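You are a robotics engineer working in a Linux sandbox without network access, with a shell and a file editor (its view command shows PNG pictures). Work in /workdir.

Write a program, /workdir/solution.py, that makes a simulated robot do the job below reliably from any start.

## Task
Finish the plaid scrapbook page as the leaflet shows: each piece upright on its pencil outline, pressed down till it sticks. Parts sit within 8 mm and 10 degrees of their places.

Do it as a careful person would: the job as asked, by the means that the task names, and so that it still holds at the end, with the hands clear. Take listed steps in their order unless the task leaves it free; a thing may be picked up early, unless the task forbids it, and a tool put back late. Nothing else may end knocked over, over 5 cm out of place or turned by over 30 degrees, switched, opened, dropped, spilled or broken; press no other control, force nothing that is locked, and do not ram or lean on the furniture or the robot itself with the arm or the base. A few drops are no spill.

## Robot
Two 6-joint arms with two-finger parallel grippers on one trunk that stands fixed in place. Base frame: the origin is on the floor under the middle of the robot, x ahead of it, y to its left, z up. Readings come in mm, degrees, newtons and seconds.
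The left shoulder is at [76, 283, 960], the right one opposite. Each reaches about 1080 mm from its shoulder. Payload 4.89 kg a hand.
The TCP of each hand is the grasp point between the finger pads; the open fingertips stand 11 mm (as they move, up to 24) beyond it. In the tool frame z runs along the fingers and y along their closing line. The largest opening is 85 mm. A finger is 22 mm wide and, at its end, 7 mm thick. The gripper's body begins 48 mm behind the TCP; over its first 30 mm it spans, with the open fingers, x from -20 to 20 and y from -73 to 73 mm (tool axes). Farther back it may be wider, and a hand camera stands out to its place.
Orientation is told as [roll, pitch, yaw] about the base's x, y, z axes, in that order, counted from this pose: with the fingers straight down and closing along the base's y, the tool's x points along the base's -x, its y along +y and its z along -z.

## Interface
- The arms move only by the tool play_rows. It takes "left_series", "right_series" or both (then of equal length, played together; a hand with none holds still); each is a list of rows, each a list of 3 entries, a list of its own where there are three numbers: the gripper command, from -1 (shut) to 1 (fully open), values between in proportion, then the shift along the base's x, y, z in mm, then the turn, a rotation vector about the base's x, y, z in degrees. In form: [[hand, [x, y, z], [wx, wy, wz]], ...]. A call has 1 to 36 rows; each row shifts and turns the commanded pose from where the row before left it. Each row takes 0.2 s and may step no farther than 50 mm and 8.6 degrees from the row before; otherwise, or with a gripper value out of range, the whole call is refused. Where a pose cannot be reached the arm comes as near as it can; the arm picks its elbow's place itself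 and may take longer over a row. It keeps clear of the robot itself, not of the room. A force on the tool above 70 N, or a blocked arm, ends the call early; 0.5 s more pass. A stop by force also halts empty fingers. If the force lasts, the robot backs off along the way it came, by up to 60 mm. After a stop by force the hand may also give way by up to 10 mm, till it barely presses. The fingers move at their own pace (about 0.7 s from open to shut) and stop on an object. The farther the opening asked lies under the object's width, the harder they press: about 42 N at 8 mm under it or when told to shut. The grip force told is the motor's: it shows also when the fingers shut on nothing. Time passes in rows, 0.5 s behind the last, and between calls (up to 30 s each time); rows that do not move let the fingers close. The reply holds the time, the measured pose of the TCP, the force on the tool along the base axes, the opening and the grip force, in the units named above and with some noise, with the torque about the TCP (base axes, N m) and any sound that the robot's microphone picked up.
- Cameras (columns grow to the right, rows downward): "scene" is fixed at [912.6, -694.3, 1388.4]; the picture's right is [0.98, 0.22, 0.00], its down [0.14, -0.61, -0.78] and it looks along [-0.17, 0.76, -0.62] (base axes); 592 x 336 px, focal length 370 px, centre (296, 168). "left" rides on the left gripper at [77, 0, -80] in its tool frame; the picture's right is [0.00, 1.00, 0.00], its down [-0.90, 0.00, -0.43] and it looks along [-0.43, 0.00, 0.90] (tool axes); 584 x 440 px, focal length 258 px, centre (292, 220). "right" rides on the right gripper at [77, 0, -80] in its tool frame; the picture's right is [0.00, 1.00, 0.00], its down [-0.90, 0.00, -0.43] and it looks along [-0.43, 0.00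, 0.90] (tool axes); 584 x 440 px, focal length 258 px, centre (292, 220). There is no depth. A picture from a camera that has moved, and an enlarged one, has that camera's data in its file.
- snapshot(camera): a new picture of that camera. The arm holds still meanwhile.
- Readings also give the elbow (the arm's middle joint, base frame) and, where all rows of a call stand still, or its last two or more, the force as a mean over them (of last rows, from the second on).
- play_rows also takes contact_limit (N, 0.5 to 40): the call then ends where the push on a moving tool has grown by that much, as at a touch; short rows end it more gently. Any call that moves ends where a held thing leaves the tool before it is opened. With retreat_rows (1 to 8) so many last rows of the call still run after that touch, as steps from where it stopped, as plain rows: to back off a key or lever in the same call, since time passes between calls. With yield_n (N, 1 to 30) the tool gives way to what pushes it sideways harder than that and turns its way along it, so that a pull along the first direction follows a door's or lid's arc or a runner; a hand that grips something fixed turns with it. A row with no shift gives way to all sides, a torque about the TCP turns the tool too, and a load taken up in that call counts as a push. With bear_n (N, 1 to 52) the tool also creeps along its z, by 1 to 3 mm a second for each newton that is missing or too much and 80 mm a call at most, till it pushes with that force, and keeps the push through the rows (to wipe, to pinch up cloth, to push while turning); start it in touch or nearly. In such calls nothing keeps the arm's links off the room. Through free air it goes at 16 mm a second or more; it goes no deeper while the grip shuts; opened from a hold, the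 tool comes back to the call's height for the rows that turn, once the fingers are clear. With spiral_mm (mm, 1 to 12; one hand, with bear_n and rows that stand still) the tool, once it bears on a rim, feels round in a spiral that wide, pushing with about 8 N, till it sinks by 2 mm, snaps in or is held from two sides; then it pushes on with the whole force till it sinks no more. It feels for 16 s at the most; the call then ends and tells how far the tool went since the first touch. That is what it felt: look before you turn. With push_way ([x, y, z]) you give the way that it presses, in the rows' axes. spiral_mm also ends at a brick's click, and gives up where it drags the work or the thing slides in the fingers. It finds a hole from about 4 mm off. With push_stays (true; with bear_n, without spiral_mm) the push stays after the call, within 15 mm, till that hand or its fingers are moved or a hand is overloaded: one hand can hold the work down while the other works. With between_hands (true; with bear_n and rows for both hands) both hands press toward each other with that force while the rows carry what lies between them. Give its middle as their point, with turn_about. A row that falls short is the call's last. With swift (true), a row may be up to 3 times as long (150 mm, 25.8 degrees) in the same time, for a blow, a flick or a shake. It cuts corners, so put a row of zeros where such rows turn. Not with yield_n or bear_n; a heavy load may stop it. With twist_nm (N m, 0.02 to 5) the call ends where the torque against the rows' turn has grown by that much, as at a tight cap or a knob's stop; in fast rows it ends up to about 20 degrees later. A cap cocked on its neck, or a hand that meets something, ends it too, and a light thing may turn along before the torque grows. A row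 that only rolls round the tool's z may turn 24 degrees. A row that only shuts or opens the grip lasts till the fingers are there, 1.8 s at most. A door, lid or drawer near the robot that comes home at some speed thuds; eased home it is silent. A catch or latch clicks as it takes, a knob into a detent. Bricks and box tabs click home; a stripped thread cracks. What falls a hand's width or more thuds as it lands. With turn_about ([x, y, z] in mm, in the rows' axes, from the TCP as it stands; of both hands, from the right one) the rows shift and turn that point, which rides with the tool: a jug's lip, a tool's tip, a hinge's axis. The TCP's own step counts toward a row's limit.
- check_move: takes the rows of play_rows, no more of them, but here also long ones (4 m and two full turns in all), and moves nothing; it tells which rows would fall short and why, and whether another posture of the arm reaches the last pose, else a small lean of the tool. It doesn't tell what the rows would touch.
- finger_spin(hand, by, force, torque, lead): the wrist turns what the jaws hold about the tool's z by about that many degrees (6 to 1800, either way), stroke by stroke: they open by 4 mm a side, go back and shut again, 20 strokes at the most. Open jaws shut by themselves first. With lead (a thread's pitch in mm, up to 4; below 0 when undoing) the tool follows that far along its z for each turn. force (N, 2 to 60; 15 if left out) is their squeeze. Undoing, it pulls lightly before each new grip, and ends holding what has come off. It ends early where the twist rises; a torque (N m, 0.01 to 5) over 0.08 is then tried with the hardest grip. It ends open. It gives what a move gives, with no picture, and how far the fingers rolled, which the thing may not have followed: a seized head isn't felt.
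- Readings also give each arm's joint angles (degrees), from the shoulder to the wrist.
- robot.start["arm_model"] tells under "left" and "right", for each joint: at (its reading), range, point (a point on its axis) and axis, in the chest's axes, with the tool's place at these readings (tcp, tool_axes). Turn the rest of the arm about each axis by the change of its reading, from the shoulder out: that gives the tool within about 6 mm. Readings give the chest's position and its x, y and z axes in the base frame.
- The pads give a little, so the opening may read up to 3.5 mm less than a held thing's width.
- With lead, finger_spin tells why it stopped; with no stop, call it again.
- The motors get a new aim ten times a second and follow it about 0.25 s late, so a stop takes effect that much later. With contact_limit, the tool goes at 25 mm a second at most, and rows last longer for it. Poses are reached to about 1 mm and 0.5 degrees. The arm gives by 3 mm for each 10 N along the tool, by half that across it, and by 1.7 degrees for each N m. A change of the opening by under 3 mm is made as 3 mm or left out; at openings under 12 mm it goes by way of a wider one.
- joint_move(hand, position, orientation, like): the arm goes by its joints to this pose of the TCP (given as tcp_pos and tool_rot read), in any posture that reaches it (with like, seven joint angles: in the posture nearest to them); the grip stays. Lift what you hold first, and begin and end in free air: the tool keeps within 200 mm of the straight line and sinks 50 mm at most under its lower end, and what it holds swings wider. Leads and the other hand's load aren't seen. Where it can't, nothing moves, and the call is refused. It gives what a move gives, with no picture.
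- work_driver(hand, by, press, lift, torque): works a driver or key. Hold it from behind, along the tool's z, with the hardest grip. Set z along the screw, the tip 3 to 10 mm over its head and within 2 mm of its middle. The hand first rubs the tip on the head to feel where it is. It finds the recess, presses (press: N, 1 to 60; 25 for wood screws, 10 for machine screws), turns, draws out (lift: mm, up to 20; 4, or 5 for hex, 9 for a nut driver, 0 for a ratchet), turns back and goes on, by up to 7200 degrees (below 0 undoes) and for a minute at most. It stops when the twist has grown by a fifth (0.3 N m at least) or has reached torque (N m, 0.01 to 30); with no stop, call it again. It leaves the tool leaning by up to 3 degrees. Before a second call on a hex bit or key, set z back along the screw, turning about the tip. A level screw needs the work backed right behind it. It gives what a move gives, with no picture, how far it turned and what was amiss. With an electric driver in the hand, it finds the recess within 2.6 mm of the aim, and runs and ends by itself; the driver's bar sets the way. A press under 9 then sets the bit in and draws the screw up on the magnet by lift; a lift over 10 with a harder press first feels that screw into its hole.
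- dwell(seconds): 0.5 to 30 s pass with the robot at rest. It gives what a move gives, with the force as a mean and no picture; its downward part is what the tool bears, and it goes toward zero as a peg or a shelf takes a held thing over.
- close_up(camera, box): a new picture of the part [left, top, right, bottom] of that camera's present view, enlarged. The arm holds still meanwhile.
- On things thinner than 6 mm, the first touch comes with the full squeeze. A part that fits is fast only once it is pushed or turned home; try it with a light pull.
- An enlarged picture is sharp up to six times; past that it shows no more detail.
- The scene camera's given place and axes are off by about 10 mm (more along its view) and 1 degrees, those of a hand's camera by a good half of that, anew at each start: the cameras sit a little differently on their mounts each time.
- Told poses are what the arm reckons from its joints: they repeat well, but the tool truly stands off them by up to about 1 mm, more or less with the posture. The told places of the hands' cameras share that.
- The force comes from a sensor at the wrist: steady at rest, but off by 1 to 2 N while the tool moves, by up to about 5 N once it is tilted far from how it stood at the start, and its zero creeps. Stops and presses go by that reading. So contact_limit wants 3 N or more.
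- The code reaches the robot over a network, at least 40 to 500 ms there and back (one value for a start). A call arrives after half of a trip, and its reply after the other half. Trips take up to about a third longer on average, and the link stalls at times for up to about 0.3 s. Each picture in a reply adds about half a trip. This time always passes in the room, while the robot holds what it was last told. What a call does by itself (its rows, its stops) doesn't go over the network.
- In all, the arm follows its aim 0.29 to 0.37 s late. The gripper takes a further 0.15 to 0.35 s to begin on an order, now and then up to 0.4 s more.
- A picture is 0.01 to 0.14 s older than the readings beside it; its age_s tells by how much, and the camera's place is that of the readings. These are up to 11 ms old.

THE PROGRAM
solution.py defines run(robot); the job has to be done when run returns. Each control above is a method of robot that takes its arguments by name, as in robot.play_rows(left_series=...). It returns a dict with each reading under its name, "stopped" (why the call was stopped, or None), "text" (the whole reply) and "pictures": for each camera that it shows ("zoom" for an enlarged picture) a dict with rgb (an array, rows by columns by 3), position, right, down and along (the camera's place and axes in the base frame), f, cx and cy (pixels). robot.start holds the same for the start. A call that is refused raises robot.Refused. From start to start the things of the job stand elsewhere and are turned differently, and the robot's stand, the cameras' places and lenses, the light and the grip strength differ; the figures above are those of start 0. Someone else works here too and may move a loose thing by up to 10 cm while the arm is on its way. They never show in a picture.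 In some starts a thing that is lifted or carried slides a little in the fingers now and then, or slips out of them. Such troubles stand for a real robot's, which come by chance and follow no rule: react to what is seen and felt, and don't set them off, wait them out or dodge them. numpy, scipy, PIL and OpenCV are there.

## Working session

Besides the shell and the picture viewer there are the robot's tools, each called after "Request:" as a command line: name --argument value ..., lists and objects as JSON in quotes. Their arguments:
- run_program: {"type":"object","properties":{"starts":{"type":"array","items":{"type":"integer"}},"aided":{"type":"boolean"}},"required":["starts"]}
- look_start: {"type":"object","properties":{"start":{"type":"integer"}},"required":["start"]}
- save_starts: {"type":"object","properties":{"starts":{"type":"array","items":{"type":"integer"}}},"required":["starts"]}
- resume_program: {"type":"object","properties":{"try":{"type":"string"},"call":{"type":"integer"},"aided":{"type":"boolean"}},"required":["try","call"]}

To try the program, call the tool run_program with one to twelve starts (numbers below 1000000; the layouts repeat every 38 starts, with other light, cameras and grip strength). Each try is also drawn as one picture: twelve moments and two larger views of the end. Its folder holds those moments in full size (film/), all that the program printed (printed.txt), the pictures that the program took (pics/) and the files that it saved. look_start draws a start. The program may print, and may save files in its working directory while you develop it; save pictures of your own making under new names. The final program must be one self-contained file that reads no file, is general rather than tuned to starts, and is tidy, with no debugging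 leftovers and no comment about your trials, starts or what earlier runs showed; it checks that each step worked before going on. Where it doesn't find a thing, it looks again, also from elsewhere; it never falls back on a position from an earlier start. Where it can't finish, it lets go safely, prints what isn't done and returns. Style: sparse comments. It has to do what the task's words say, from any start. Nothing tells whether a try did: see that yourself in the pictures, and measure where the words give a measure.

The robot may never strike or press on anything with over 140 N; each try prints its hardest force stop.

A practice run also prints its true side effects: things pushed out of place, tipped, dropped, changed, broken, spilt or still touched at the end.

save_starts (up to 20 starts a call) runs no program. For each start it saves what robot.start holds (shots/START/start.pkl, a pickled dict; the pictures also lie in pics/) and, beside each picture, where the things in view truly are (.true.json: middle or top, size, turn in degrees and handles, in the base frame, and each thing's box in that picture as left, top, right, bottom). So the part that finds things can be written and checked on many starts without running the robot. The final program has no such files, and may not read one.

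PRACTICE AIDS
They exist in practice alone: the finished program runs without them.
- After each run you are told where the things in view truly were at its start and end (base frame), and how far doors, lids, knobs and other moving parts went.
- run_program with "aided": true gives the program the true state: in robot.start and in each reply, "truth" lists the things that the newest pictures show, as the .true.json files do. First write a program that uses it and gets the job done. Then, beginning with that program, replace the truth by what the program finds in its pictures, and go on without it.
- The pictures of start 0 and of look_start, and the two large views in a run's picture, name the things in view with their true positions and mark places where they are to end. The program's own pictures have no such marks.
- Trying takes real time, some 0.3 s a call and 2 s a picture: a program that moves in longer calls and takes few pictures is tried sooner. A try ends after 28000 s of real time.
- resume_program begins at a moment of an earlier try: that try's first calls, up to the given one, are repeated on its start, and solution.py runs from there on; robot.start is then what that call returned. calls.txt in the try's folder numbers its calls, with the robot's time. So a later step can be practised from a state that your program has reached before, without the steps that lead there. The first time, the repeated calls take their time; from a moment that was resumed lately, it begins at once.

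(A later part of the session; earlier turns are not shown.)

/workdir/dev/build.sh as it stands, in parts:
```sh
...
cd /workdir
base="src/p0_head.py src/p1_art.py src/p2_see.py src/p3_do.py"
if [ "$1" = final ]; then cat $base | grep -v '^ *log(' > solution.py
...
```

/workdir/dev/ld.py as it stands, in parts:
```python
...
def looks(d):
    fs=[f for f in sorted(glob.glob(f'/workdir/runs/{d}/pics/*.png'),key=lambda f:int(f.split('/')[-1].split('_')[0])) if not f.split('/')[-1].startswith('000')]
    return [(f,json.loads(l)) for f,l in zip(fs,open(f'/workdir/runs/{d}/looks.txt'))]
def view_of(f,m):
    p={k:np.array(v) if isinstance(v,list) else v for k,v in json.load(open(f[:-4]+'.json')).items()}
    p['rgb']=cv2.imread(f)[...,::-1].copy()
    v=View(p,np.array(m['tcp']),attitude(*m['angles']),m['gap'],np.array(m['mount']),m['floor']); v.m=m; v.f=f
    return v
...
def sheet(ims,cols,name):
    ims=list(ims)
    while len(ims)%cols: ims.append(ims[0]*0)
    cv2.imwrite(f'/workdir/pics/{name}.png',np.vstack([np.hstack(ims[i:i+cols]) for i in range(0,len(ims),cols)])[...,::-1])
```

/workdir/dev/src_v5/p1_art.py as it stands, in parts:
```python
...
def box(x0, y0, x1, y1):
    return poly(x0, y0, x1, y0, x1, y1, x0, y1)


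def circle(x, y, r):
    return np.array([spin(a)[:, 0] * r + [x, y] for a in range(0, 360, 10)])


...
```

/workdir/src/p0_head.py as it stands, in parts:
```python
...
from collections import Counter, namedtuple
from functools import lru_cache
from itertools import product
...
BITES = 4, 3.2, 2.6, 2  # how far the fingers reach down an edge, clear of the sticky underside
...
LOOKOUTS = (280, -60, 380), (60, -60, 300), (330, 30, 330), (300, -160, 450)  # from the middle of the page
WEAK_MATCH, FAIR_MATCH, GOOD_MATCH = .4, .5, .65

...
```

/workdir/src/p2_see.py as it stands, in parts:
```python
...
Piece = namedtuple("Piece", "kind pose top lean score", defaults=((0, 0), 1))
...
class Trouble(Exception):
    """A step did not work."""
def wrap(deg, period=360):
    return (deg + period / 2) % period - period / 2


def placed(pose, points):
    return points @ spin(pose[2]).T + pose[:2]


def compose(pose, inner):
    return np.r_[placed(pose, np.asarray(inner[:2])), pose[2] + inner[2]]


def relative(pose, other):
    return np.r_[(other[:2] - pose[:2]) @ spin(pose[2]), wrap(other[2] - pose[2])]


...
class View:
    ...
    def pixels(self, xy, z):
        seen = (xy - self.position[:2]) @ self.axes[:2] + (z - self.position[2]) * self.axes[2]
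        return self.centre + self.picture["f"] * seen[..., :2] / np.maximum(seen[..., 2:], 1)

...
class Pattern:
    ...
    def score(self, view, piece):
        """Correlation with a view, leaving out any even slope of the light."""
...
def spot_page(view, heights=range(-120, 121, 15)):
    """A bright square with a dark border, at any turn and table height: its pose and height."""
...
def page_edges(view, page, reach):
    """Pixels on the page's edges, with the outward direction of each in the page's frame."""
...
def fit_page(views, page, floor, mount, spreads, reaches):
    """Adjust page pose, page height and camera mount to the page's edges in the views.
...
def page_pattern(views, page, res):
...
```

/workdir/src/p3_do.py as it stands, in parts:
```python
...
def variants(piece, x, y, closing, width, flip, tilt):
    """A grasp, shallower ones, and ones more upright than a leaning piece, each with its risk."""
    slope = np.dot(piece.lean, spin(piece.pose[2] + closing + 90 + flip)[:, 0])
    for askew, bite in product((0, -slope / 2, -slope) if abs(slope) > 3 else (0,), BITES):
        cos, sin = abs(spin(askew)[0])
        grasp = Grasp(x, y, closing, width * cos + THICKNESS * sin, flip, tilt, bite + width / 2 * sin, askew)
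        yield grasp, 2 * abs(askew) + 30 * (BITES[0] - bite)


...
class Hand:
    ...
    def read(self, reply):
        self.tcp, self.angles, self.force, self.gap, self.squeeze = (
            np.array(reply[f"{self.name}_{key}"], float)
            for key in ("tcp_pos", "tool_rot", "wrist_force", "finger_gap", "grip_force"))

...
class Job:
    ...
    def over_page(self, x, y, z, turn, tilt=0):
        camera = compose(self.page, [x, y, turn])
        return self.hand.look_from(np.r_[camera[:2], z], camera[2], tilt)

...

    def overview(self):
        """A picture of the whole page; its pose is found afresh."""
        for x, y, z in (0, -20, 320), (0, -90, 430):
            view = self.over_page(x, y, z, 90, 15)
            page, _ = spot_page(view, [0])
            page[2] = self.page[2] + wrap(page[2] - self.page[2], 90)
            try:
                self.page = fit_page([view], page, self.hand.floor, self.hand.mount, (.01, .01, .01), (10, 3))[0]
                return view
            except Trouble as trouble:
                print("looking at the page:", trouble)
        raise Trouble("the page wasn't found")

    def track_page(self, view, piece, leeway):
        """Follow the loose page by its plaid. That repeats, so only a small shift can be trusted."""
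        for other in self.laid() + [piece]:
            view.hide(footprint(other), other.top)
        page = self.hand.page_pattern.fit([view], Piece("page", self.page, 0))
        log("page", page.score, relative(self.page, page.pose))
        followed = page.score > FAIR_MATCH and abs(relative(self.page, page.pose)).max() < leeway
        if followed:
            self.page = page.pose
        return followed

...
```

```bash
cd /workdir && sed -n 330,620p src/p3*; cat src/p8* src/p9*
```

```text
            if not self.missing():
                return
            limit = len(refuted) + 2
            for piece in self.sightings(*lookout, grounds=(True, False)):
                new = not any(other.kind == piece.kind and apart(piece, other) < 10
                              for other in self.loose + self.laid() + refuted)
                if new and piece.score > WEAK_MATCH and self.missing()[piece.kind] and len(refuted) < limit:
                    log("sighted", piece.kind, piece.score, relative(self.page, piece.pose))
                    try:
                        self.loose.append(self.measure(piece))
                    except Trouble:
                        refuted.append(piece)

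    def look_at(self, piece, x, y):
        """A close picture of a piece from one side, turning the hand or keeping back if it lies far."""
        hand, height = self.hand, 165
        ahead = hand.heading(piece.pose[:2])
        for back, turn in product(range(0, 200, 25), (0, 60, -60, 110, -110, 150, -150)):
            offset, yaw = spin(ahead) @ [x - back, y], ahead + turn
            camera = np.r_[piece.pose[:2] + offset, height]
            tilt = 15 + np.degrees(np.arctan2(offset @ spin(yaw)[:, 0], height))
            if self.spare_reach(hand, behind_camera(camera, tilt, yaw)) > 15:
                return hand.look_from(camera, yaw, tilt)
        raise Trouble("it lies out of reach")

    def measure(self, piece):
        """How a piece lies that may have fallen: flat, leaning or on top of another."""
        self.use(self.left if piece.pose[1] > self.page[1] else self.right)
        piece = piece_in_space(piece, [self.look_at(piece, x, y) for x, y in ((0, 70), (-80, 0), (0, -70))])
        log("measured", piece.kind, piece.score, piece.pose, piece.top, piece.lean)
        if piece.score < GOOD_MATCH or any(abs(piece.top - other.top) < 2.5 for other in self.beneath(piece)):
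            raise Trouble("it is something else")
        level = min((ON_MAT, ON_PAGE, ON_BLOCK, ON_BLOCK + THICKNESS), key=lambda top: abs(top - piece.top))
        if np.hypot(*piece.lean) < 4 and abs(level - piece.top) < 1.8:
            return piece._replace(top=level, lean=(0, 0))
        lowest = on_face(piece, outline(piece.kind))[:, 2].min() - THICKNESS * frame(piece).as_matrix()[2, 2]
        return piece._replace(top=piece.top + max(0, MAT - lowest))

    def find_again(self, kind):
        self.overview()
        self.loose = [piece for piece in self.loose if piece.kind != kind]
        self.search()

    def spare_reach(self, hand, stance):
        """Reach to spare, or less than none if the wrist can't turn so or comes near the leaflet."""
        spare, roll, forearm = hand.posture(stance)
        camera = stance[:3] + attitude(*stance[3:]) @ CAMERA
        behind = max(relative(self.page, point)[1] + size - .55 * point[2]
                     for point, size in ((forearm, 65), (camera, 35)))
        return spare if abs(roll) < 170 and behind < 215 and camera[2] > 55 else -1

    def grasps(self, piece, target):
        """The ways to pinch a piece, each with its awkwardness and the room here and at the outline."""
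        obstacles = self.obstacles(piece)
        here, there = ([(polygon, top) for polygon, top in obstacles if clearance([place.pose[:2]], polygon) < 90]
                       for place in (piece, target))
        for (rank, grip), flip, tilt in product(enumerate(GRIPS[piece.kind]), (0, 180), (0, 15, 25, 35, 45)):
            for grasp, risk in variants(piece, *grip, flip, tilt):
                room = finger_room(pinch(piece, grasp), grasp.width, here)
                if room > 0:
                    tight = finger_room(pinch(target, grasp), grasp.width, there) < 4.5
                    yield grasp, risk + 6 * rank + tilt + 30 * max(0, 4 - room) + 20 * tight, room, tight
                if room > 3:
                    break

    def plan(self, slot, tried):
        """The easiest way to bring a fitting piece to its outline; the hand tilts to reach far."""
        target, plans = self.target(slot), []
        for piece in (piece for piece in self.loose if piece.kind == target.kind):
            for (grasp, awkward, room, tight), hand in product(self.grasps(piece, target), self.hands):
                pick, lay = pinch(piece, grasp), pinch(target, grasp)
                stances = pick, drawn_back(pick, 38), at_height(lay, 70), upright(target.pose[:2], 65, lay[5])
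                spare = min(self.spare_reach(hand, stance) for stance in stances)
                if spare > 5:
                    cost = (awkward + max(0, 25 - spare) + abs(hand.posture(pick)[1]) / 30
                            + max(0, -hand.side * pick[1]) / 12 + 6 * (hand is not self.hand)
                            + 25 * tried.count(grasp[:3]) + 12 * tried.count((hand, grasp.flip))
                            + 1000 * self.at_home(piece))
                    plans.append(Plan(cost, hand, piece, grasp, grasp.width + 2 * np.clip(room - 2, 2, 8), tight))
        return min(plans, key=lambda plan: plan.cost, default=None)

    def note(self, old, new):
        self.loose = [new if piece is old else piece for piece in self.loose]
        return new

    def approach(self, plan):
        """Hover over a piece and take a close look at it."""
        hand = self.use(plan.hand)
        hand.rise(45)
        hand.opening = plan.opening
        hover = drawn_back(pinch(plan.piece, plan.grasp, max(0, ON_BLOCK - plan.piece.top)), 40)
        hand.move(hover, rest=2)
        seen = best_match(plan.piece, hand.look(), 12, 15, grounds=(True, False))
        log(seen.kind, hand.name, tuple(plan.grasp), plan.opening, "seen", seen.score, relative(self.page, seen.pose), relative(plan.piece.pose, seen.pose))
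        if (abs(relative(plan.piece.pose, seen.pose)) > 6).any():
            raise Trouble("it has been moved")
        return plan._replace(piece=self.note(plan.piece, seen))

    def pick(self, plan):
        hand, piece, grasp = plan.hand, plan.piece, plan.grasp
        stance = pinch(piece, grasp)
        hand.move(pinch(piece, grasp, grasp.depth + 6), steps=10)
        if hand.travel([stance], 2, contact_limit=3) and hand.stance[2] > stance[2] + 1.5:
            raise Trouble("a finger met something")
        hand.set_fingers(grasp.width - 5)
        log("grip", hand.gap, hand.squeeze, "low", stance[2] - hand.stance[2], hand.force)
        if not hand.holds or abs(hand.gap - grasp.width) > 3.5:
            hand.set_fingers(plan.opening)
            raise Trouble("the fingers missed it")

    def peel(self, plan):
        """Tip a piece off what it may have stuck to, toward the middle of the page."""
        piece, grasp = plan.piece, plan.grasp
        downhill = spin(piece.pose[2] + grasp.closing)[:, 0]
        downhill *= np.copysign(1, downhill @ (self.page - piece.pose)[:2])
        lift = 1 + (grasp.width / 2 + 7) * np.sin(np.radians(PEEL))
        tipped = piece._replace(top=piece.top + lift, lean=piece.lean + PEEL * spin(90) @ downhill)
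        plan.hand.move(pinch(tipped, grasp), steps=2)

    def way_round(self, piece, target, goal):
        """Stances that take a piece round the others rather than over them, where there is room."""
        ends = np.array([relative(self.page, end.pose)[:2] for end in (piece, target)])
        places = grid(np.ptp(ends[:, 0]) / 2 + 70, 125, 12).reshape(-1, 2) + [ends[:, 0].mean(), 0]
        places = np.vstack([ends, places])

        def stance(place):
            return goal + np.r_[placed(self.page, place) - target.pose[:2], 0, 0, 0, 0]

        tolls = np.array([1. if self.spare_reach(self.hand, stance(place)) > 5 else 1000 for place in places])
        others = [(other, 2) for other in self.loose if other is not piece] + [(other, 1) for other in self.laid()]
        for other, weight in others:
            corners = (footprint(other) - self.page[:2]) @ spin(self.page[2])
            gaps = np.maximum(corners.min(0) - places, places - corners.max(0)) - outline(piece.kind).max(0)
            tolls += weight * np.clip(10 - gaps.max(1), 0, 10)
        return [stance(place) for place in cheapest_way(places, tolls)]

    def carry(self, goal, way=()):
        hand = self.hand
        level = max(hand.stance[2] + 14, tip_drop(hand.gap, *goal[3:5]) + CARRY)
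        aloft = [at_height(stance, level) for stance in (hand.stance, *way, goal)]
        hand.move(*aloft, goal, steps=[5] + [30] * (len(way) + 1) + [7], rest=2)

    def line_up(self, slot, plan, way):
        """Carry the piece until a look shows it just over its outline."""
        hand, grasp, leeway = plan.hand, plan.grasp, 3
        seat = pinch(self.target(slot), grasp)
        in_hand = relative(self.target(slot).pose, seat[[0, 1, 5]])

        def aim(tips):
            x, y, yaw = compose(self.target(slot).pose, in_hand)
            return np.r_[x, y, tip_drop(grasp.width, *seat[3:5]) + tips, seat[3:5], yaw]

        for _ in range(4):
            self.carry(aim(HOVER), way)
            view, way = hand.look(), ()
            expected = self.target(slot)._replace(top=ON_PAGE + hand.stance[2] - seat[2])
            held = best_match(expected, view, 15, 30, WEAK_MATCH)
            in_hand = relative(held.pose, hand.stance[[0, 1, 5]])
            if not self.track_page(view, held, leeway):
                hand.rise()
                self.overview()
                leeway = 8
            elif self.sits(slot, held, 6, 6):
                log("held", held.score, relative(self.target(slot).pose, held.pose))
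                return hand.move(aim(ON_PAGE + 1.3))
            log("again", held.score, relative(self.target(slot).pose, held.pose))
        raise Trouble("it couldn't be lined up")

    def lay(self, slot, plan):
        """Take a piece to its outline and set it down; tells how it lies then."""
        hand, piece, target = plan.hand, plan.piece, self.target(slot)
        fallen = not self.at_home(piece)
        way = [] if fallen else self.way_round(piece, target, pinch(target, plan.grasp))
        self.pick(plan)
        source = hand.stance
        try:
            if fallen:
                self.loosened |= {slot for slot in self.stuck if may_touch(piece, self.target(slot))}
                self.peel(plan)
            self.line_up(slot, plan, way)
        except Trouble:
            if hand.holds:
                self.carry(at_height(source, source[2] + 5))
            raise
        # With no room beside the outline, the fingertips stay above the neighbours.
        if not plan.tight:
            hand.lower(hand.stance[2] - HOVER, 1.5)
        log("down", hand.tips, hand.force, plan.tight)
        hand.set_fingers(hand.gap + 4)
        hand.move(*(at_height(hand.stance, hand.stance[2] + up) for up in (6, 35)), steps=(3, 15), rest=2)
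        view = hand.look()
        lying = best_match(self.target(slot), view, 15, 30)
        if not self.track_page(view, lying, 8):
            raise Trouble("the page has moved")
        log("lying", lying.score, relative(self.target(slot).pose, lying.pose))
        if not self.sits(slot, lying, 5, 6):
            raise Trouble("it lies off its outline")
        return self.note(piece, lying)

    def press(self, piece):
        hand = self.hand
        hand.set_fingers(0)
        above = upright(piece.pose[:2], hand.stance[2], hand.angles[2])
        hand.move(above, at_height(above, tip_length(0) + ON_PAGE + 2), steps=(30, 9))
        for _ in range(2):
            hand.play(np.zeros((6, 6)), bear_n=PRESS_FORCE)
            log("press", hand.force, hand.tips)
            if hand.force[2] > .75 * PRESS_FORCE and abs(hand.tips - ON_PAGE) < 2:
                return hand.rise()
        raise Trouble("it wasn't pressed flat")

    def attach(self, slot):
        """Get a piece onto its outline and press it down; tells whether that went without a hitch."""
        tried = []
        for attempt in range(ATTEMPTS):
            try:
                if attempt:
                    self.find_again(slot[0])
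                plan = self.plan(slot, tried)
                if plan is None:
                    raise Trouble("it wasn't found where a hand can take it")
                tried += [plan.grasp[:3], (plan.hand, plan.grasp.flip)]
                plan = self.approach(plan)
                piece = plan.piece
                if not (self.sits(slot, piece, 3, 4) and piece.top == ON_PAGE):
                    piece = self.lay(slot, plan)
                self.press(piece)
                self.loose = [other for other in self.loose if other is not piece]
                self.stuck.append(slot)
                return attempt == 0
            except Trouble as trouble:
                print(f"{slot[0]}: {trouble}")
                log("TROUBLE", slot[0], trouble)
                self.hand.let_go()
        raise Trouble(f"the {slot[0]} couldn't be put in place")

    def review(self):
        """Look at the page and strike off the pieces that don't sit on their outlines."""
        doubtful = list(self.stuck)
        view = self.overview()
        for place in (), (-70, 0, 220, 90, 15), (70, 0, 220, 90, 15):
            if doubtful and place:
                view = self.over_page(*place)
            for slot in list(doubtful):
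                found = matches(self.target(slot), view, (10, 10), 15, False, 1.5, 2)
                log("review", slot[0], [(round(p.score, 2), relative(self.target(slot).pose, p.pose)) for p in found[:1]])
                if any(piece.score > FAIR_MATCH and self.sits(slot, piece, 6.5, 8) for piece in found):
                    doubtful.remove(slot)
        self.stuck = [slot for slot in self.stuck if slot not in doubtful]

    def press_again(self):
        """Press the pieces that a fallen one may have pulled loose as it was lifted."""
        for slot in [slot for slot in self.stuck if slot in self.loosened]:
            self.stuck.remove(slot)
            self.press(self.target(slot))
            self.stuck.append(slot)
        self.loosened.clear()

    def next_slot(self):
        """Of the first unfinished step, the piece hardest to reach, while the fingers have most room."""
        for step in STEPS:
            plans = {slot: self.plan(slot, []) for slot in step if slot not in self.stuck}
            if plans:
                return max(plans, key=lambda slot: plans[slot].grasp.tilt if plans[slot] else 0)

    def make_page(self):
        self.set_up()
        self.survey()
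        for _ in range(len(SLOTS) + 5):
            smooth = self.attach(self.next_slot())
            if not smooth or self.loosened or len(self.stuck) == len(SLOTS):
                self.review()
                self.press_again()
            if len(self.stuck) == len(SLOTS):
                return


def run(robot):
    job = Job(robot)
    try:
        job.make_page()
    except (Trouble, robot.Refused) as trouble:
        print("stopping:", trouble)
    try:
        job.hand.let_go()
        job.hand.park()
    except robot.Refused as trouble:
        print("the hand couldn't be drawn back:", trouble)
    missing = [slot[0] for slot in SLOTS if slot not in job.stuck]
    print("Not done: " + ", ".join(missing) if missing else "All pieces are pressed down on their outlines.")


_rng = None
_line_up, _play, _look = Job.line_up, Hand.play, Hand.look
DROP = {"armed": False, "done": set(), "p": .6}


def line_up_dropping(self, slot, plan, way):
    global _rng
    if _rng is None:
        _rng = np.random.default_rng(int(self.left.robot.start["pictures"]["scene"]["rgb"].sum()) % 100000)
    if slot not in DROP["done"]:
        DROP["done"].add(slot)
        DROP["armed"] = _rng.random() < DROP["p"]
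    DROP["job"] = self
    return _line_up(self, slot, plan, way)


def play_dropping(self, rows, **options):
    if not DROP["armed"]:
        return _play(self, rows, **options)
    DROP["armed"] = False
    k = int(_rng.integers(3, len(rows) - 4))
    shut, wide = (float(np.clip(o / 42.5 - 1, -1, 1)) for o in (self.opening, self.gap + 6))
    series = [[shut if i < k else wide, list(map(float, r[:3])), list(map(float, r[3:]))] for i, r in enumerate(rows[:k + 2])]
    self.opening = self.gap + 6
    self.read(self.robot.play_rows(**{self.name + "_series": series + [[wide, [0, 0, 0], [0, 0, 0]]] * 2}))
    log("INJECTED", k, len(rows))
    DROP["tell"] = True
    return "dropped"


def look_telling(self):
    reply = self.robot.snapshot(camera=self.name)
    picture = reply["pictures"][self.name]
    log("look", keep(self, picture))
    if "truth" in reply:
        import pickle
        pickle.dump(reply["truth"], open(f"truth_{len(KEPT)}.pkl", "wb")) if DROP.pop("tell", 0) else 0
    return View(picture, self.tcp, attitude(*self.angles), self.gap, self.mount, self.floor)


Job.line_up, Hand.play, Hand.look = line_up_dropping, play_dropping, look_telling


def log(*things):
    np.set_printoptions(suppress=True, precision=1, linewidth=250, legacy="1.25")
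    print("#", *[round(float(t), 2) if isinstance(t, (float, np.floating)) or getattr(t, "shape", 1) == () and not isinstance(t, bool) else t for t in things], file=LOG, flush=True)


def keep(hand, picture):
    import json
    KEPT.append(1)
    print(json.dumps(dict(n=len(KEPT), hand=hand.name, tcp=hand.tcp.tolist(), angles=hand.angles.tolist(), gap=float(hand.gap), mount=hand.mount.tolist(), floor=float(hand.floor))), file=LOOKS, flush=True)
    return len(KEPT)


LOG, LOOKS, KEPT = open("log.txt", "w"), open("looks.txt", "w"), []
```

```bash
cd /workdir && ls runs | tail -8; d=$(ls -d runs/044_*37*); echo $d; ls $d | head -30; grep -n -B12 -A22 "look 53" $d/log.txt | cut -c1-200; cat dev/t14.py; cat dev/ld.py
```

```text
040_start34
041_start34
042_start34
043_start34
044_start31
044_start34
044_start35
044_start37
runs/044_start37
calls.txt
film
film.png
log.txt
looks.txt
pics
printed.txt
solution.py
truth_105.pkl
truth_127.pkl
truth_149.pkl
truth_19.pkl
truth_33.pkl
truth_44.pkl
truth_77.pkl
truth_91.pkl
96-# measured striped ornament 0.96 [688.5  13.2 -44.9] 4.91 [-0.   0.4]
97-# look 50
98-# striped ornament right (0, 12, 0, 42.0, 0, 0, 4.0, 0) 58.0 seen 0.95 [ 62.6 -53.6   0. ] [ 0.  -0.1  0. ]
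99-# grip 41.5 17.9 low 0.42 [-0.4  0.6  0.8]
100-# look 51
101-# page 0.89 [0.2 1.1 0. ]
102-# held 0.94 [-1.2 -1.6  0.4]
103-# down 0.55 [-0.9  0.3  2.3] False
104-# look 52
105-# page 0.91 [-0.1 -0.4 -0. ]
106-# lying 0.95 [-0.  -0.2  0.4]
107-# press [-5.6 -3.3 23.9] 4.76
108:# look 53
109-# review tree snapshot []
110-# review wreath snapshot []
111-# review bell []
112-# review striped ornament []
113-# look 54
114-# review tree snapshot []
115-# review wreath snapshot [(0.23, array([-3.5, 20.3, -0.2]))]
116-# review bell []
117-# review striped ornament []
118-# look 55
119-# review tree snapshot []
120-# review wreath snapshot []
121-# review bell []
122-# review striped ornament []
123-# TROUBLE tree snapshot it wasn't found where a hand can take it
124-# look 56
125-# look 57
126-# look 58
127-# sighted striped ornament 0.94 [ 74.6 -56.    0.4]
128-# look 59
129-# look 60
130-# look 61
import sys; sys.path.insert(0,'/workdir/dev')
from ld import *
d=sys.argv[1]; L=looks(d); x,y=map(float,sys.argv[2].split(',')); ims=[]
for n in sys.argv[3:]:
    v=view_of(*L[int(n)-1]); im=topdown(v,np.array([x,y,-45.]),(75,75),.5,8).copy(); cv2.putText(im,n,(4,20),0,.7,(255,255,0),2); ims.append(im)
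sheet(ims,4,'top')
import sys, json, glob, cv2, numpy as np
sys.path.insert(0,'/workdir/dev')
src=''.join(open(f'/workdir/src/{n}.py').read() for n in ('p0_head','p1_art','p2_see','p3_do'))
exec(compile(src,'sol','exec'))
np.set_printoptions(suppress=True,precision=2,linewidth=200,legacy="1.25")
def load(d,n,gap,floor=747.5,mount=np.zeros(6)):
    f=sorted(glob.glob(f'/workdir/runs/{d}/pics/{int(n):03d}_*.png'))[0]
    p={k:np.array(v) if isinstance(v,list) else v for k,v in json.load(open(f[:-4]+'.json')).items()}
    p['rgb']=cv2.imread(f)[...,::-1].copy()
    cam=np.array([[0,1,0],[-.9027,0,-.4303],[-.4303,0,.9027]]).T
    tool=np.array([p['right'],p['down'],p['along']]).T@cam.T
    tcp=p['position']-tool@[77,0,-80]
    v=View(p,tcp,tool,gap,mount,floor); v.tcp=tcp-[0,0,floor]; v.tool=tool
    return v
def page_of(bx,by): return np.r_[np.array([bx,by])-spin(-45)@[300,110],-45]
def looks(d):
    fs=[f for f in sorted(glob.glob(f'/workdir/runs/{d}/pics/*.png'),key=lambda f:int(f.split('/')[-1].split('_')[0])) if not f.split('/')[-1].startswith('000')]
    return [(f,json.loads(l)) for f,l in zip(fs,open(f'/workdir/runs/{d}/looks.txt'))]
def view_of(f,m):
    p={k:np.array(v) if isinstance(v,list) else v for k,v in json.load(open(f[:-4]+'.json')).items()}
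    p['rgb']=cv2.imread(f)[...,::-1].copy()
    v=View(p,np.array(m['tcp']),attitude(*m['angles']),m['gap'],np.array(m['mount']),m['floor']); v.m=m; v.f=f
    return v
def topdown(v,pose,half,res,z=0):
    pts=placed(pose,grid(half[0],half[1],res))[::-1]
    return cv2.remap(v.picture['rgb'],np.float32(v.pixels(pts,z)),None,cv2.INTER_LINEAR)
def sheet(ims,cols,name):
    ims=list(ims)
    while len(ims)%cols: ims.append(ims[0]*0)
    cv2.imwrite(f'/workdir/pics/{name}.png',np.vstack([np.hstack(ims[i:i+cols]) for i in range(0,len(ims),cols)])[...,::-1])
```

```bash
cd /workdir && cat > dev/t17.py <<'E'
import sys; sys.path.insert(0,'/workdir/dev')
from ld import *
d='044_start37'; L=looks(d)
for n in range(15,len(L)+1):
    f,m=L[n-1]; v=view_of(f,m)
    if abs(v.position[2]-320)<15 and abs(m['angles'][1]-15)<3:
        page,_=spot_page(v,[0]); p0=page.copy(); page[2]=-45+wrap(page[2]+45,90)
        try: q=fit_page([v],page,m['floor'],np.array(m['mount']),(.01,.01,.01),(10,3))[0]
        except Trouble as t: q=t
        print(n,m['hand'],f.split('/')[-1],p0,q)
E
python3 dev/t17.py; cat runs/044_start37/printed.txt | head -30
```

```text
19 left 068_left.png [679.44  96.11 -45.  ] [680.88  95.73 -44.91]
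28 left 104_left.png [682.64  94.69 -45.  ] [681.18  95.47 -44.94]
33 left 132_left.png [682.43  95.77 -45.  ] [681.79  95.66 -44.92]
42 left 166_left.png [680.83  95.89 -45.  ] [681.78  95.35 -44.93]
44 left 176_left.png [683.13  94.99 -45.  ] [681.97  95.27 -44.96]
53 right 208_right.png [647.19  60.17 -45.  ] [648.61  61.47 -44.82]
56 right 215_right.png [682.09  96.67 -45.  ] [683.21  95.81 -44.92]
72 left 257_left.png [679.96  95.62 -45.  ] [682.42  95.52 -44.95]
77 left 286_left.png [683.12  94.49 -45.  ] [683.5   95.11 -44.94]
86 left 319_left.png [682.11  95.18 -45.  ] [683.84  94.88 -44.92]
91 left 346_left.png [681.65  95.41 -45.  ] [684.    95.06 -44.84]
103 left 384_left.png [682.53  92.77 -45.  ] [684.8   95.16 -44.78]
105 left 393_left.png [682.64  94.53 -45.  ] [684.41  94.95 -44.78]
114 right 424_right.png [684.59  94.07 -45.  ] [685.35  95.79 -44.79]
127 right 492_right.png [683.48  94.48 -45.  ] [686.24  96.23 -44.84]
136 right 523_right.png [686.49  93.87 -45.  ] [686.36  96.39 -44.83]
149 right 586_right.png [686.7   95.66 -45.  ] [687.31  97.06 -44.81]
158 right 618_right.png [684.44  97.25 -45.  ] [687.72  97.29 -44.81]
tree snapshot: it slipped out of the fingers
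bell: it slipped out of the fingers
striped ornament: it slipped out of the fingers
tree snapshot: it wasn't found where a hand can take it
bauble: it slipped out of the fingers
bow: it slipped out of the fingers
bow: it slipped out of the fingers
letter Y: it slipped out of the fingers
disc: it slipped out of the fingers
All pieces are pressed down on their outlines.
```

```bash
cd /workdir && cat > dev/t18.py <<'E'
import sys; sys.path.insert(0,'/workdir/dev')
from ld import *
d='044_start37'; L=looks(d)
ims=[]
for n in (53,56):
    f,m=L[n-1]; v=view_of(f,m)
    page,_=spot_page(v,[0]); page[2]=-45+wrap(page[2]+45,90)
    q=fit_page([v],page,m['floor'],np.array(m['mount']),(.01,.01,.01),(10,3))[0]
    im=v.picture['rgb'].copy()
    cv2.polylines(im,[np.int32(v.pixels(placed(q,box(-152.5,-152.5,152.5,152.5)),0))],True,(255,255,0),1)
    px,nm=page_edges(v,q,3)
    for p in px: cv2.circle(im,tuple(map(int,p)),3,(0,255,255),-1)
    ims.append(im); print(len(px), Counter(map(tuple,nm.round())))
sheet(ims,2,'top')
E
python3 dev/t18.py
```

```text
20 Counter({(-0.0, -1.0): 8, (1.0, 0.0): 6, (-1.0, 0.0): 6})
19 Counter({(-0.0, -1.0): 9, (1.0, 0.0): 5, (-1.0, 0.0): 5})
```

View /workdir/pics/top.png

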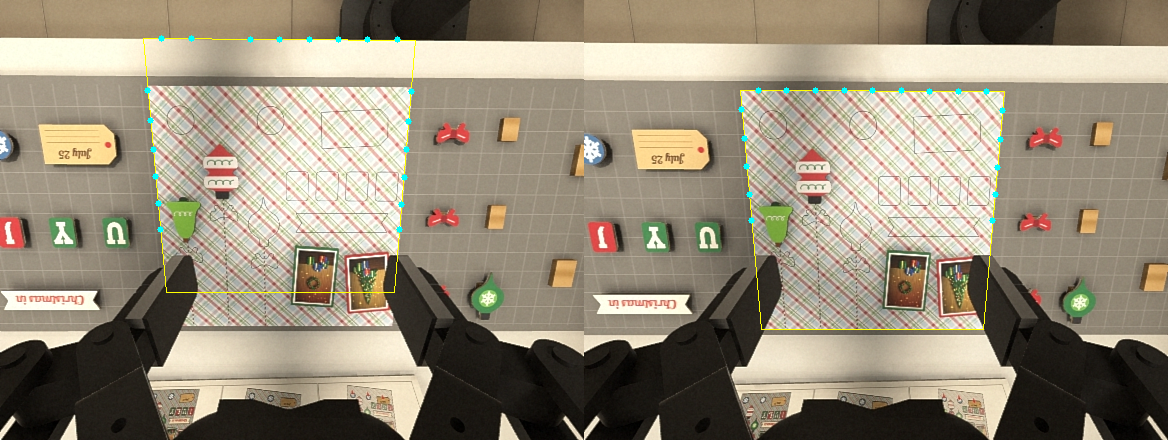

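```bash
cd /workdir && cat > dev/t17.py <<'E'
import sys; sys.path.insert(0,'/workdir/dev')
from ld import *
for d in sys.argv[1:]:
    L=looks(d)
    pats={}
    for hand,first in (('right',2),('left',9)):
        m=[mm for f,mm in L[15:] if mm['hand']==hand][0]
        vs=[]
        for f,mm in L[first-1:first+6]:
            assert mm['hand']==hand
            mm=dict(mm,mount=m['mount'],floor=m['floor']); vs.append(view_of(f,mm))
        page,_=spot_page(vs[0],[0]); page[2]=-45+wrap(page[2]+45,90)
        page=fit_page(vs,page,m['floor'],np.array(m['mount']),(.01,.01,.01),(10,3))[0]
        pats[hand]=page_pattern(vs,page,1.5)
    print(d,page)
    for n in range(15,len(L)+1):
        f,m=L[n-1]; v=view_of(f,m)
        if abs(v.position[2]-320)<15 and abs(m['angles'][1]-15)<3:
            out=[]
            sp,_=spot_page(v,[0]); sp[2]=-45+wrap(sp[2]+45,90)
            for g in (page,sp,compose(page,[0,-48,0]),compose(page,[26,0,0]),compose(page,[0,26,0])):
                try:
                    q=fit_page([v],g,m['floor'],np.array(m['mount']),(.01,.01,.01),(10,3))[0]
                    out.append(f"{relative(page,q).round(1)} {pats[m['hand']].score(v,Piece('page',q,0)):.2f}")
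                except Trouble as t: out.append('-')
            print(n,m['hand'],' | '.join(out))
E
python3 dev/t17.py 044_start37 044_start31 044_start35
```

```text
044_start37 [681.19  95.81 -44.89]
19 left [-0.2 -0.3 -0. ] 0.96 | [-0.2 -0.3 -0. ] 0.96 | - | - | -
28 left [ 0.2 -0.3 -0. ] 0.82 | [ 0.2 -0.3 -0.1] 0.82 | - | - | -
33 left [ 0.5  0.3 -0. ] 0.72 | [ 0.5  0.3 -0. ] 0.72 | - | - | -
42 left [ 0.7  0.1 -0. ] 0.70 | [ 0.7  0.1 -0. ] 0.70 | - | - | -
44 left [ 0.9  0.2 -0.1] 0.65 | [ 0.9  0.2 -0.1] 0.65 | - | - | -
53 right [ 1.2  1.3 -0. ] 0.63 | [  1.2 -47.3   0.1] 0.01 | [  1.2 -47.3   0.1] 0.01 | - | -
56 right [ 1.4  1.4 -0. ] 0.64 | [ 1.4  1.4 -0. ] 0.64 | [  1.4 -47.3   0.1] 0.00 | - | -
72 left [ 1.1  0.7 -0.1] 0.66 | [ 1.1  0.7 -0.1] 0.66 | - | - | -
77 left [ 2.1  1.1 -0.1] 0.61 | [ 2.1  1.1 -0. ] 0.61 | - | - | -
86 left [ 2.5  1.2 -0. ] 0.63 | [ 2.5  1.2 -0. ] 0.63 | - | - | -
91 left [2.5 1.4 0.1] 0.58 | [2.5 1.4 0. ] 0.58 | - | - | -
103 left [3.  2.1 0.1] 0.59 | [3.  2.1 0.1] 0.59 | - | - | -
105 left [2.9 1.7 0.1] 0.57 | [2.9 1.7 0.1] 0.57 | - | - | -
114 right [3.  2.9 0.1] 0.55 | [3.  2.9 0.1] 0.55 | [  3.  -47.4   0.1] 0.02 | - | -
127 right [3.3 3.9 0.1] 0.44 | [3.3 3.9 0.1] 0.44 | [  3.3 -47.1   0.1] 0.02 | - | -
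136 right [3.3 4.1 0.1] 0.45 | [3.3 4.1 0.1] 0.45 | [  3.4 -47.3   0.1] 0.02 | - | -
149 right [3.5 5.2 0.1] 0.40 | [3.5 5.2 0.1] 0.40 | [  3.5 -47.1   0.1] 0.02 | - | -
158 right [3.6 5.7 0.1] 0.40 | [3.6 5.7 0.1] 0.40 | [  3.6 -47.2   0.1] 0.03 | - | -
044_start31 [717.72 -10.13 -44.97]
19 left [ 0.3 -0.4 -0.1] 0.94 | [ 0.3 -0.4 -0.1] 0.94 | - | - | -
28 left [ 0.6 -0.3 -0. ] 0.72 | [ 0.6 -0.3 -0. ] 0.72 | - | - | -
30 left [ 0.5 -0.3 -0. ] 0.60 | [ 0.5 -0.3 -0. ] 0.60 | - | - | -
39 left [ 0.8 -0.3 -0. ] 0.68 | [ 0.8 -0.3 -0. ] 0.68 | - | - | -
41 left [ 0.9 -0.1 -0.1] 0.62 | [ 0.9 -0.1 -0.1] 0.62 | - | - | -
50 right [ 1.5  0.1 -0. ] 0.73 | [ 1.5  0.1 -0. ] 0.73 | [  1.5 -47.8   0. ] -0.01 | - | -
61 left [2.3 0.7 0. ] 0.55 | [2.3 0.6 0. ] 0.55 | - | - | -
73 left [ 2.6  0.8 -0. ] 0.45 | [ 2.6  0.8 -0. ] 0.45 | - | - | -
78 right [3.2 0.8 0. ] 0.57 | [3.2 0.8 0. ] 0.57 | - | - | -
87 right [3.5 1.4 0. ] 0.56 | [3.5 1.4 0. ] 0.56 | [  3.6 -47.6   0. ] 0.01 | - | -
89 right [3.8 1.8 0.1] 0.54 | [3.8 1.8 0.1] 0.54 | - | - | -
98 right [3.7 2.1 0.1] 0.53 | [3.7 2.1 0.1] 0.53 | - | - | -
100 right [3.7 1.9 0. ] 0.50 | [3.7 1.9 0. ] 0.50 | [  3.8 -47.7   0.1] 0.00 | - | -
109 right [3.7 2.5 0. ] 0.50 | [3.7 2.5 0. ] 0.50 | [  3.7 -47.7  -0. ] 0.01 | - | -
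114 right [4.1 2.8 0. ] 0.47 | [4.1 2.8 0. ] 0.47 | [  4.2 -48.   -0. ] 0.01 | - | -
123 right [ 4.3  3.4 -0.1] 0.47 | [ 4.3  3.4 -0.1] 0.47 | [  4.2 -47.8  -0. ] 0.01 | - | -
125 right [ 4.2  3.6 -0.1] 0.47 | [ 4.2  3.6 -0.1] 0.47 | [  4.2 -47.6  -0. ] 0.01 | - | -
134 right [ 4.1  4.1 -0. ] 0.45 | [ 4.1  4.1 -0. ] 0.45 | [  4.  -47.4  -0. ] 0.02 | - | -
136 right [ 4.2  3.8 -0.1] 0.44 | [ 4.2  3.8 -0.1] 0.44 | - | - | -
148 right [ 4.3  4.3 -0. ] 0.44 | [ 4.3  4.3 -0. ] 0.44 | - | - | -
152 right [4.5 4.5 0.1] 0.43 | [4.5 4.5 0.1] 0.43 | [  4.5 -47.8   0. ] 0.02 | - | -
044_start35 [682.71 -44.9  -44.88]
19 left [-0.1 -0.5 -0. ] 0.98 | [-0.1 -0.5  0. ] 0.98 | - | - | -
26 left [-0.2 -0.3  0. ] 0.98 | [-0.2 -0.3  0. ] 0.98 | - | - | -
33 left [-0.1 -0.2  0. ] 0.99 | [-0.1 -0.2  0. ] 0.99 | - | - | -
40 left [-0.1 -0.1  0. ] 0.99 | [-0.1 -0.1  0. ] 0.99 | - | - | -
49 left [ 0.7  0.  -0.1] 0.87 | [ 0.7  0.  -0.1] 0.87 | - | - | -
51 left [ 0.6 -0.2 -0.1] 0.75 | [ 0.6 -0.2 -0. ] 0.75 | - | - | -
60 left [ 0.9 -0.1 -0.1] 0.75 | [ 0.9 -0.1 -0.1] 0.75 | - | - | -
65 left [ 1.4 -0.1 -0.1] 0.71 | [ 1.4 -0.1 -0.1] 0.71 | - | - | -
74 left [ 1.   0.1 -0.1] 0.67 | [ 1.   0.1 -0.1] 0.67 | - | - | -
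82 left [ 1.4  0.3 -0.1] 0.62 | [ 1.4  0.3 -0.1] 0.62 | - | - | -
94 left [ 1.9  0.3 -0.1] 0.60 | [ 1.9  0.3 -0.1] 0.60 | - | - | -
102 right [ 2.3  0.6 -0.1] 0.56 | [ 2.3  0.6 -0.1] 0.56 | - | - | -
111 right [ 2.2  0.9 -0.1] 0.54 | [ 2.2  0.9 -0.2] 0.54 | - | - | -
119 right [ 2.   1.2 -0.1] 0.48 | [ 2.   1.2 -0.1] 0.48 | - | - | -
128 left [ 2.2  1.4 -0.1] 0.46 | [ 2.2  1.4 -0.1] 0.46 | - | - | -
130 right [ 2.4  1.3 -0.1] 0.48 | [ 2.4  1.3 -0.1] 0.48 | - | - | -
139 right [ 2.9  1.6 -0.2] 0.46 | [ 2.9  1.6 -0.2] 0.46 | - | - | -
146 right [ 2.7  2.1 -0.1] 0.44 | [ 2.7  2.1 -0.1] 0.44 | - | - | -
```

```bash
cd /workdir && python3 - <<'E'
p='src/p3_do.py'; s=open(p).read()
old=s[s.index("    def overview(self):"):s.index("    def track_page(")]
new='''    def overview(self):
        """A picture of the whole page. Its pose is found afresh by its edges and checked by its plaid."""
        hand = self.hand
        for x, y, z in (0, -20, 320), (0, -90, 430), (-60, 20, 380):
            view = self.over_page(x, y, z, 90, 15)
            spotted, _ = spot_page(view, [0])
            spotted[2] = self.page[2] + wrap(spotted[2] - self.page[2], 90)
            for guess in self.page, spotted:
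                with suppress(Trouble):
                    page = fit_page([view], guess, hand.floor, hand.mount, (.01, .01, .01), (10, 3))[0]
                    if hand.page_pattern.score(view, Piece("page", page, 0)) > FAINT_MATCH:
                        self.page = page
                        return view
        raise Trouble("the page wasn't found")

'''
open(p,'w').write(s.replace(old,new))
p='src/p0_head.py'; s=open(p).read()
s=s.replace("from functools import lru_cache","from contextlib import suppress\nfrom functools import lru_cache")
s=s.replace("WEAK_MATCH, FAIR_MATCH, GOOD_MATCH = .4, .5, .65","FAINT_MATCH, WEAK_MATCH, FAIR_MATCH, GOOD_MATCH = .2, .4, .5, .65")
open(p,'w').write(s)
E
grep -h -E "measured|seen|grip |TROUBLE" runs/044_start35/log.txt | cut -c1-190 | head -40
echo; echo "=== all non-default grasps in injection runs"; for f in runs/03[5-9]_*/log.txt runs/04*/log.txt; do awk -v f=$f '/measured/{m=$0} / seen /{s=$0; getline a; if (s !~ /, 4(\.0)?, -?0(\.0)?\)/) print f, substr(s,1,140), "=>", substr(a,1,60)}' $f; done | sed 's/runs\///; s/\/log.txt//' | python3 -c "
import sys,re
for l in sys.stdin:
    print(re.sub(r'\d+\.\d{3,}',lambda m:'%.1f'%float(m.group()),re.sub(r' seen [^=]*',' ',l)).rstrip())" | head -70
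```

```text
# tree snapshot left (0, 8, 0, 57.0, 0, 0, 4.0, 0) 73.0 seen 0.84 [-370.1   75.9   -0. ] [-0.4  0.8  0.1]
# grip 56.8 18.9 low -0.5 [-0.9  0.4  0.4]
# TROUBLE tree snapshot it slipped out of the fingers
# measured tree snapshot 0.85 [541.5 228.6 -39.5] 11.42 [-11.2 -13.4]
# tree snapshot left (0, -12, 0, 57.0, 180, 0, 2.0, 0) 73.0 seen 0.83 [-292.9   94.3    5.3] [-0.1 -0.4 -0.1]
# grip 52.0 0.0 low 0.35 [0.9 0.4 0.8]
# TROUBLE tree snapshot the fingers missed it
# measured tree snapshot 0.85 [542.1 228.5 -39.3] 11.71 [-11.6 -13.5]
# tree snapshot left (0, -26, 0, 57.0, 0, 0, 2.6, 0) 73.0 seen 0.83 [-292.9   94.3    5.5] [-0.6 -0.5 -0.1]
# grip 52.0 0.1 low -0.04 [-0.2  0.5  0.5]
# TROUBLE tree snapshot the fingers missed it
# measured tree snapshot 0.85 [541.9 228.2 -39.5] 11.41 [-11.4 -13.5]
# tree snapshot left (0, 0, 0, 57.0, 180, 0, 2.0, 0) 73.0 seen 0.83 [-292.4   94.1    5.5] [-0.1 -0.3  0.1]
# grip 52.9 0.1 low 0.15 [-0.4  0.4  0.7]
# TROUBLE tree snapshot the fingers missed it
# measured tree snapshot 0.85 [545.6 224.5 -39.4] 14.22 [ -4.5 -14.9]
# tree snapshot left (0, 24, 0, 57.0, 0, 0, 4.0, 0) 73.0 seen 0.85 [-287.6   94.3    5.5] [-0.5  0.  -0. ]
# grip 57.3 18.7 low -0.15 [-0.2  0.9  0.7]
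# wreath snapshot left (0, 10, 0, 57.0, 0, 0, 4.0, 0) 73.0 seen 0.86 [-370.7  -69.8   -0.1] [-0.1  0.5 -0.1]
# grip 56.8 19.6 low 0.8 [-0.2  0.2  0.8]
# TROUBLE wreath snapshot it slipped out of the fingers
# measured wreath snapshot 0.88 [599.9   2.9 -49. ] 5.17 [0.1 0.4]
# wreath snapshot left (0, 24, 0, 57.0, 180, 0, 4.0, 0) 73.0 seen 0.87 [-93.4 -24.8  -4.1] [-0.4 -0.4  0.1]
# grip 57.3 19.1 low -0.8 [-1.   1.2  1.1]
# bell left (0, -19, 0, 42.0, 0, 0, 4.0, 0) 58.0 seen 0.93 [-271.1 -104.8    0.4] [-0.3  0.1 -0.1]
# grip 42.1 18.5 low -0.22 [-0.5 -0.1  0.8]
# striped ornament left (0, 1, 0, 42.0, 0, 0, 4.0, 0) 58.0 seen 0.96 [-271.1   -0.5    0.2] [-0.1  0.1  0.2]
# grip 41.6 18.3 low -0.72 [-0.6 -0.1  1.7]
# TROUBLE striped ornament it slipped out of the fingers
# measured striped ornament 0.96 [532.3  37.8 -44.9] 4.4 [-2.3 -2.1]
# striped ornament left (0, 12, 0, 42.0, 180, 0, 4.0, 0) 58.0 seen 0.96 [-165.8  -47.7   -1.1] [ 0.4 -0.  -1.2]
# grip 41.6 18.8 low -0.02 [-0.7  0.9  1.7]
# bauble left (0, 3, 0, 42.0, 0, 0, 4.0, 0) 58.0 seen 0.97 [-270.1  105.     1.6] [1.  1.2 2.1]
# grip 41.6 19.1 low 0.38 [-0.7  0.3  1. ]
# bow left (0, 3, 0, 38.0, 0, 0, 4.0, 0) 54.0 seen 0.96 [-201.    99.1    0.1] [0.6 0.6 0.6]
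# grip 37.5 18.9 low -0.5 [-0.8 -0.1  1. ]
# bow left (0, 3, 0, 38.0, 0, 0, 4.0, 0) 54.0 seen 0.96 [-201.6   -0.8   -0.1] [-0.1  0.3 -0.6]
# grip 37.5 18.4 low -0.3 [-0.7 -0.2  0.8]
# TROUBLE bow it slipped out of the fingers
# measured bow 0.96 [470.5  25.5 -44.9] 10.08 [ 0.5 -0.7]

=== all non-default grasps in injection runs
036_start29 # tree snapshot left (0, -12, 0, 55.7, 0, 0, 11.5, -18.2) 59.72 => # grip 55.9 23.1 low 0.22 [-0.1 -0.2  0.5]
037_start33 # tree snapshot left (0, -12, 0, 57.0, 180, 0, 3.2, 0) 73.0 => # grip 56.8 18.1 low -0.11 [0.2 0.4 2.4]
040_start31 # banner left (45, 0, 90, 26.0, 0, 25, 2.0, 0) 42.0 => # grip 20.8 0.0 low -0.26 [-1.8  2.4  0.2]
040_start31 # banner right (-45, 0, 90, 26.0, 180, 0, 7.4, 21.7) 42.01 => # grip 26.4 18.8 low 0.34 [ 0.2 -0.4  0. ]
040_start31 # banner left (0, 0, 90, 26.5, 0, 15, 4.4, -10.6) 42.48 => # grip 26.0 18.6 low 0.57 [-0.8  1.2 -0.4]
044_start35 # tree snapshot left (0, -12, 0, 57.0, 180, 0, 2.0, 0) 73.0 => # grip 52.0 0.0 low 0.35 [0.9 0.4 0.8]
044_start35 # tree snapshot left (0, -26, 0, 57.0, 0, 0, 2.6, 0) 73.0 => # grip 52.0 0.1 low -0.04 [-0.2  0.5  0.5]
044_start35 # tree snapshot left (0, 0, 0, 57.0, 180, 0, 2.0, 0) 73.0 => # grip 52.9 0.1 low 0.15 [-0.4  0.4  0.7]
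```

```bash
cd /workdir && grep -n "FAINT_MATCH\|suppress" src/p0_head.py src/p3_do.py && python3 - <<'E'
p='src/p3_do.py'; s=open(p).read()
s=s.replace("        yield grasp, 2 * abs(askew) + 30 * (BITES[0] - bite)\n","        yield abs(askew) + (30 if askew else 70) * (BITES[0] - bite), grasp\n")
s=s.replace("            for grasp, risk in variants(piece, *grip, flip, tilt):","            for risk, grasp in sorted(variants(piece, *grip, flip, tilt)):")
open(p,'w').write(s)
E
sed -n '/^def variants/,/^def upright/p' src/p3_do.py; cat dev/t16.py; cat dev/drops.py; dev/build.sh drop
```

```text
src/p0_head.py:8:from contextlib import suppress
src/p0_head.py:29:FAINT_MATCH, WEAK_MATCH, FAIR_MATCH, GOOD_MATCH = .2, .4, .5, .65
src/p3_do.py:284:                with suppress(Trouble):
src/p3_do.py:286:                    if hand.page_pattern.score(view, Piece("page", page, 0)) > FAINT_MATCH:
def variants(piece, x, y, closing, width, flip, tilt):
    """A grasp, shallower ones, and ones more upright than a leaning piece, each with its risk."""
    slope = np.dot(piece.lean, spin(piece.pose[2] + closing + 90 + flip)[:, 0])
    for askew, bite in product((0, -slope / 2, -slope) if abs(slope) > 3 else (0,), BITES):
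        cos, sin = abs(spin(askew)[0])
        grasp = Grasp(x, y, closing, width * cos + THICKNESS * sin, flip, tilt, bite + width / 2 * sin, askew)
        yield abs(askew) + (30 if askew else 70) * (BITES[0] - bite), grasp


def upright(xy, z, yaw):
import sys; sys.path.insert(0,'/workdir/dev')
from t11 import *
ims=[]
for b in ((972,-110),(1008,-74)):
    j=job_at(*b); im=np.full((340,900,3),255,np.uint8)
    px=lambda xy:np.int32(((xy-j.page[:2])@spin(j.page[2]))*[1,-1]+[450,170])
    for p in j.loose+[j.target(s) for s in SLOTS]: cv2.polylines(im,[px(footprint(p))],True,(120,120,120),1)
    rng=np.random.default_rng(0); worst=[]
    while len(j.stuck)<16:
        s=j.next_slot(); p=j.plan(s,[]); j.hand=p.hand; T=j.target(s); goal=pinch(T,p.grasp)
        t=time.time(); w=j.way_round(p.piece,T,goal); t=time.time()-t
        pts=np.array([p.piece.pose[:2]]+[x[:2]-goal[:2]+T.pose[:2] for x in w]+[T.pose[:2]])
        cv2.polylines(im,[px(pts)],False,tuple(map(int,rng.integers(0,220,3))),2)
        worst.append((s[0][:8],len(w),round(t,1),round(np.linalg.norm(np.diff(pts,axis=0),axis=1).sum()),p.hand.name[0],p.grasp.tilt))
        j.loose=[q for q in j.loose if q is not p.piece]; j.stuck.append(s)
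    print(worst); ims.append(im)
sheet(ims,1,'top')
import sys,pickle,re,os
sys.path.insert(0,'/workdir/dev')
from ld import *
def events(d):
    L=open(f'/workdir/runs/{d}/log.txt').read().split('\n')
    out=[]
    for i,l in enumerate(L):
        if 'INJECTED' in l:
            kind=re.match(r'# TROUBLE (.*) it slipped',L[i+1]); kind=kind.group(1) if kind else '?'
            n=next(int(x.split()[-1]) for x in L[i:] if x.startswith('# look'))
            rest=[]
            for x in L[i+2:]:
                if 'INJECTED' in x: break
                if x.startswith('# press'): rest.append('P')
                if x.startswith('# TROUBLE'): rest.append(x[10:].replace(kind,'')[:14])
                if len(rest)>5 or rest[-1:]==['P']: break
            out.append((kind,n,l.split()[2:],rest))
    return out
if __name__=='__main__':
  for d in sorted(glob.glob(f'/workdir/runs/{sys.argv[1]}_*')):
    d=d.split('/')[-1]; print(d)
    for kind,n,k,rest in events(d): print('  ',kind,n,k,rest)
1190 solution.py
```

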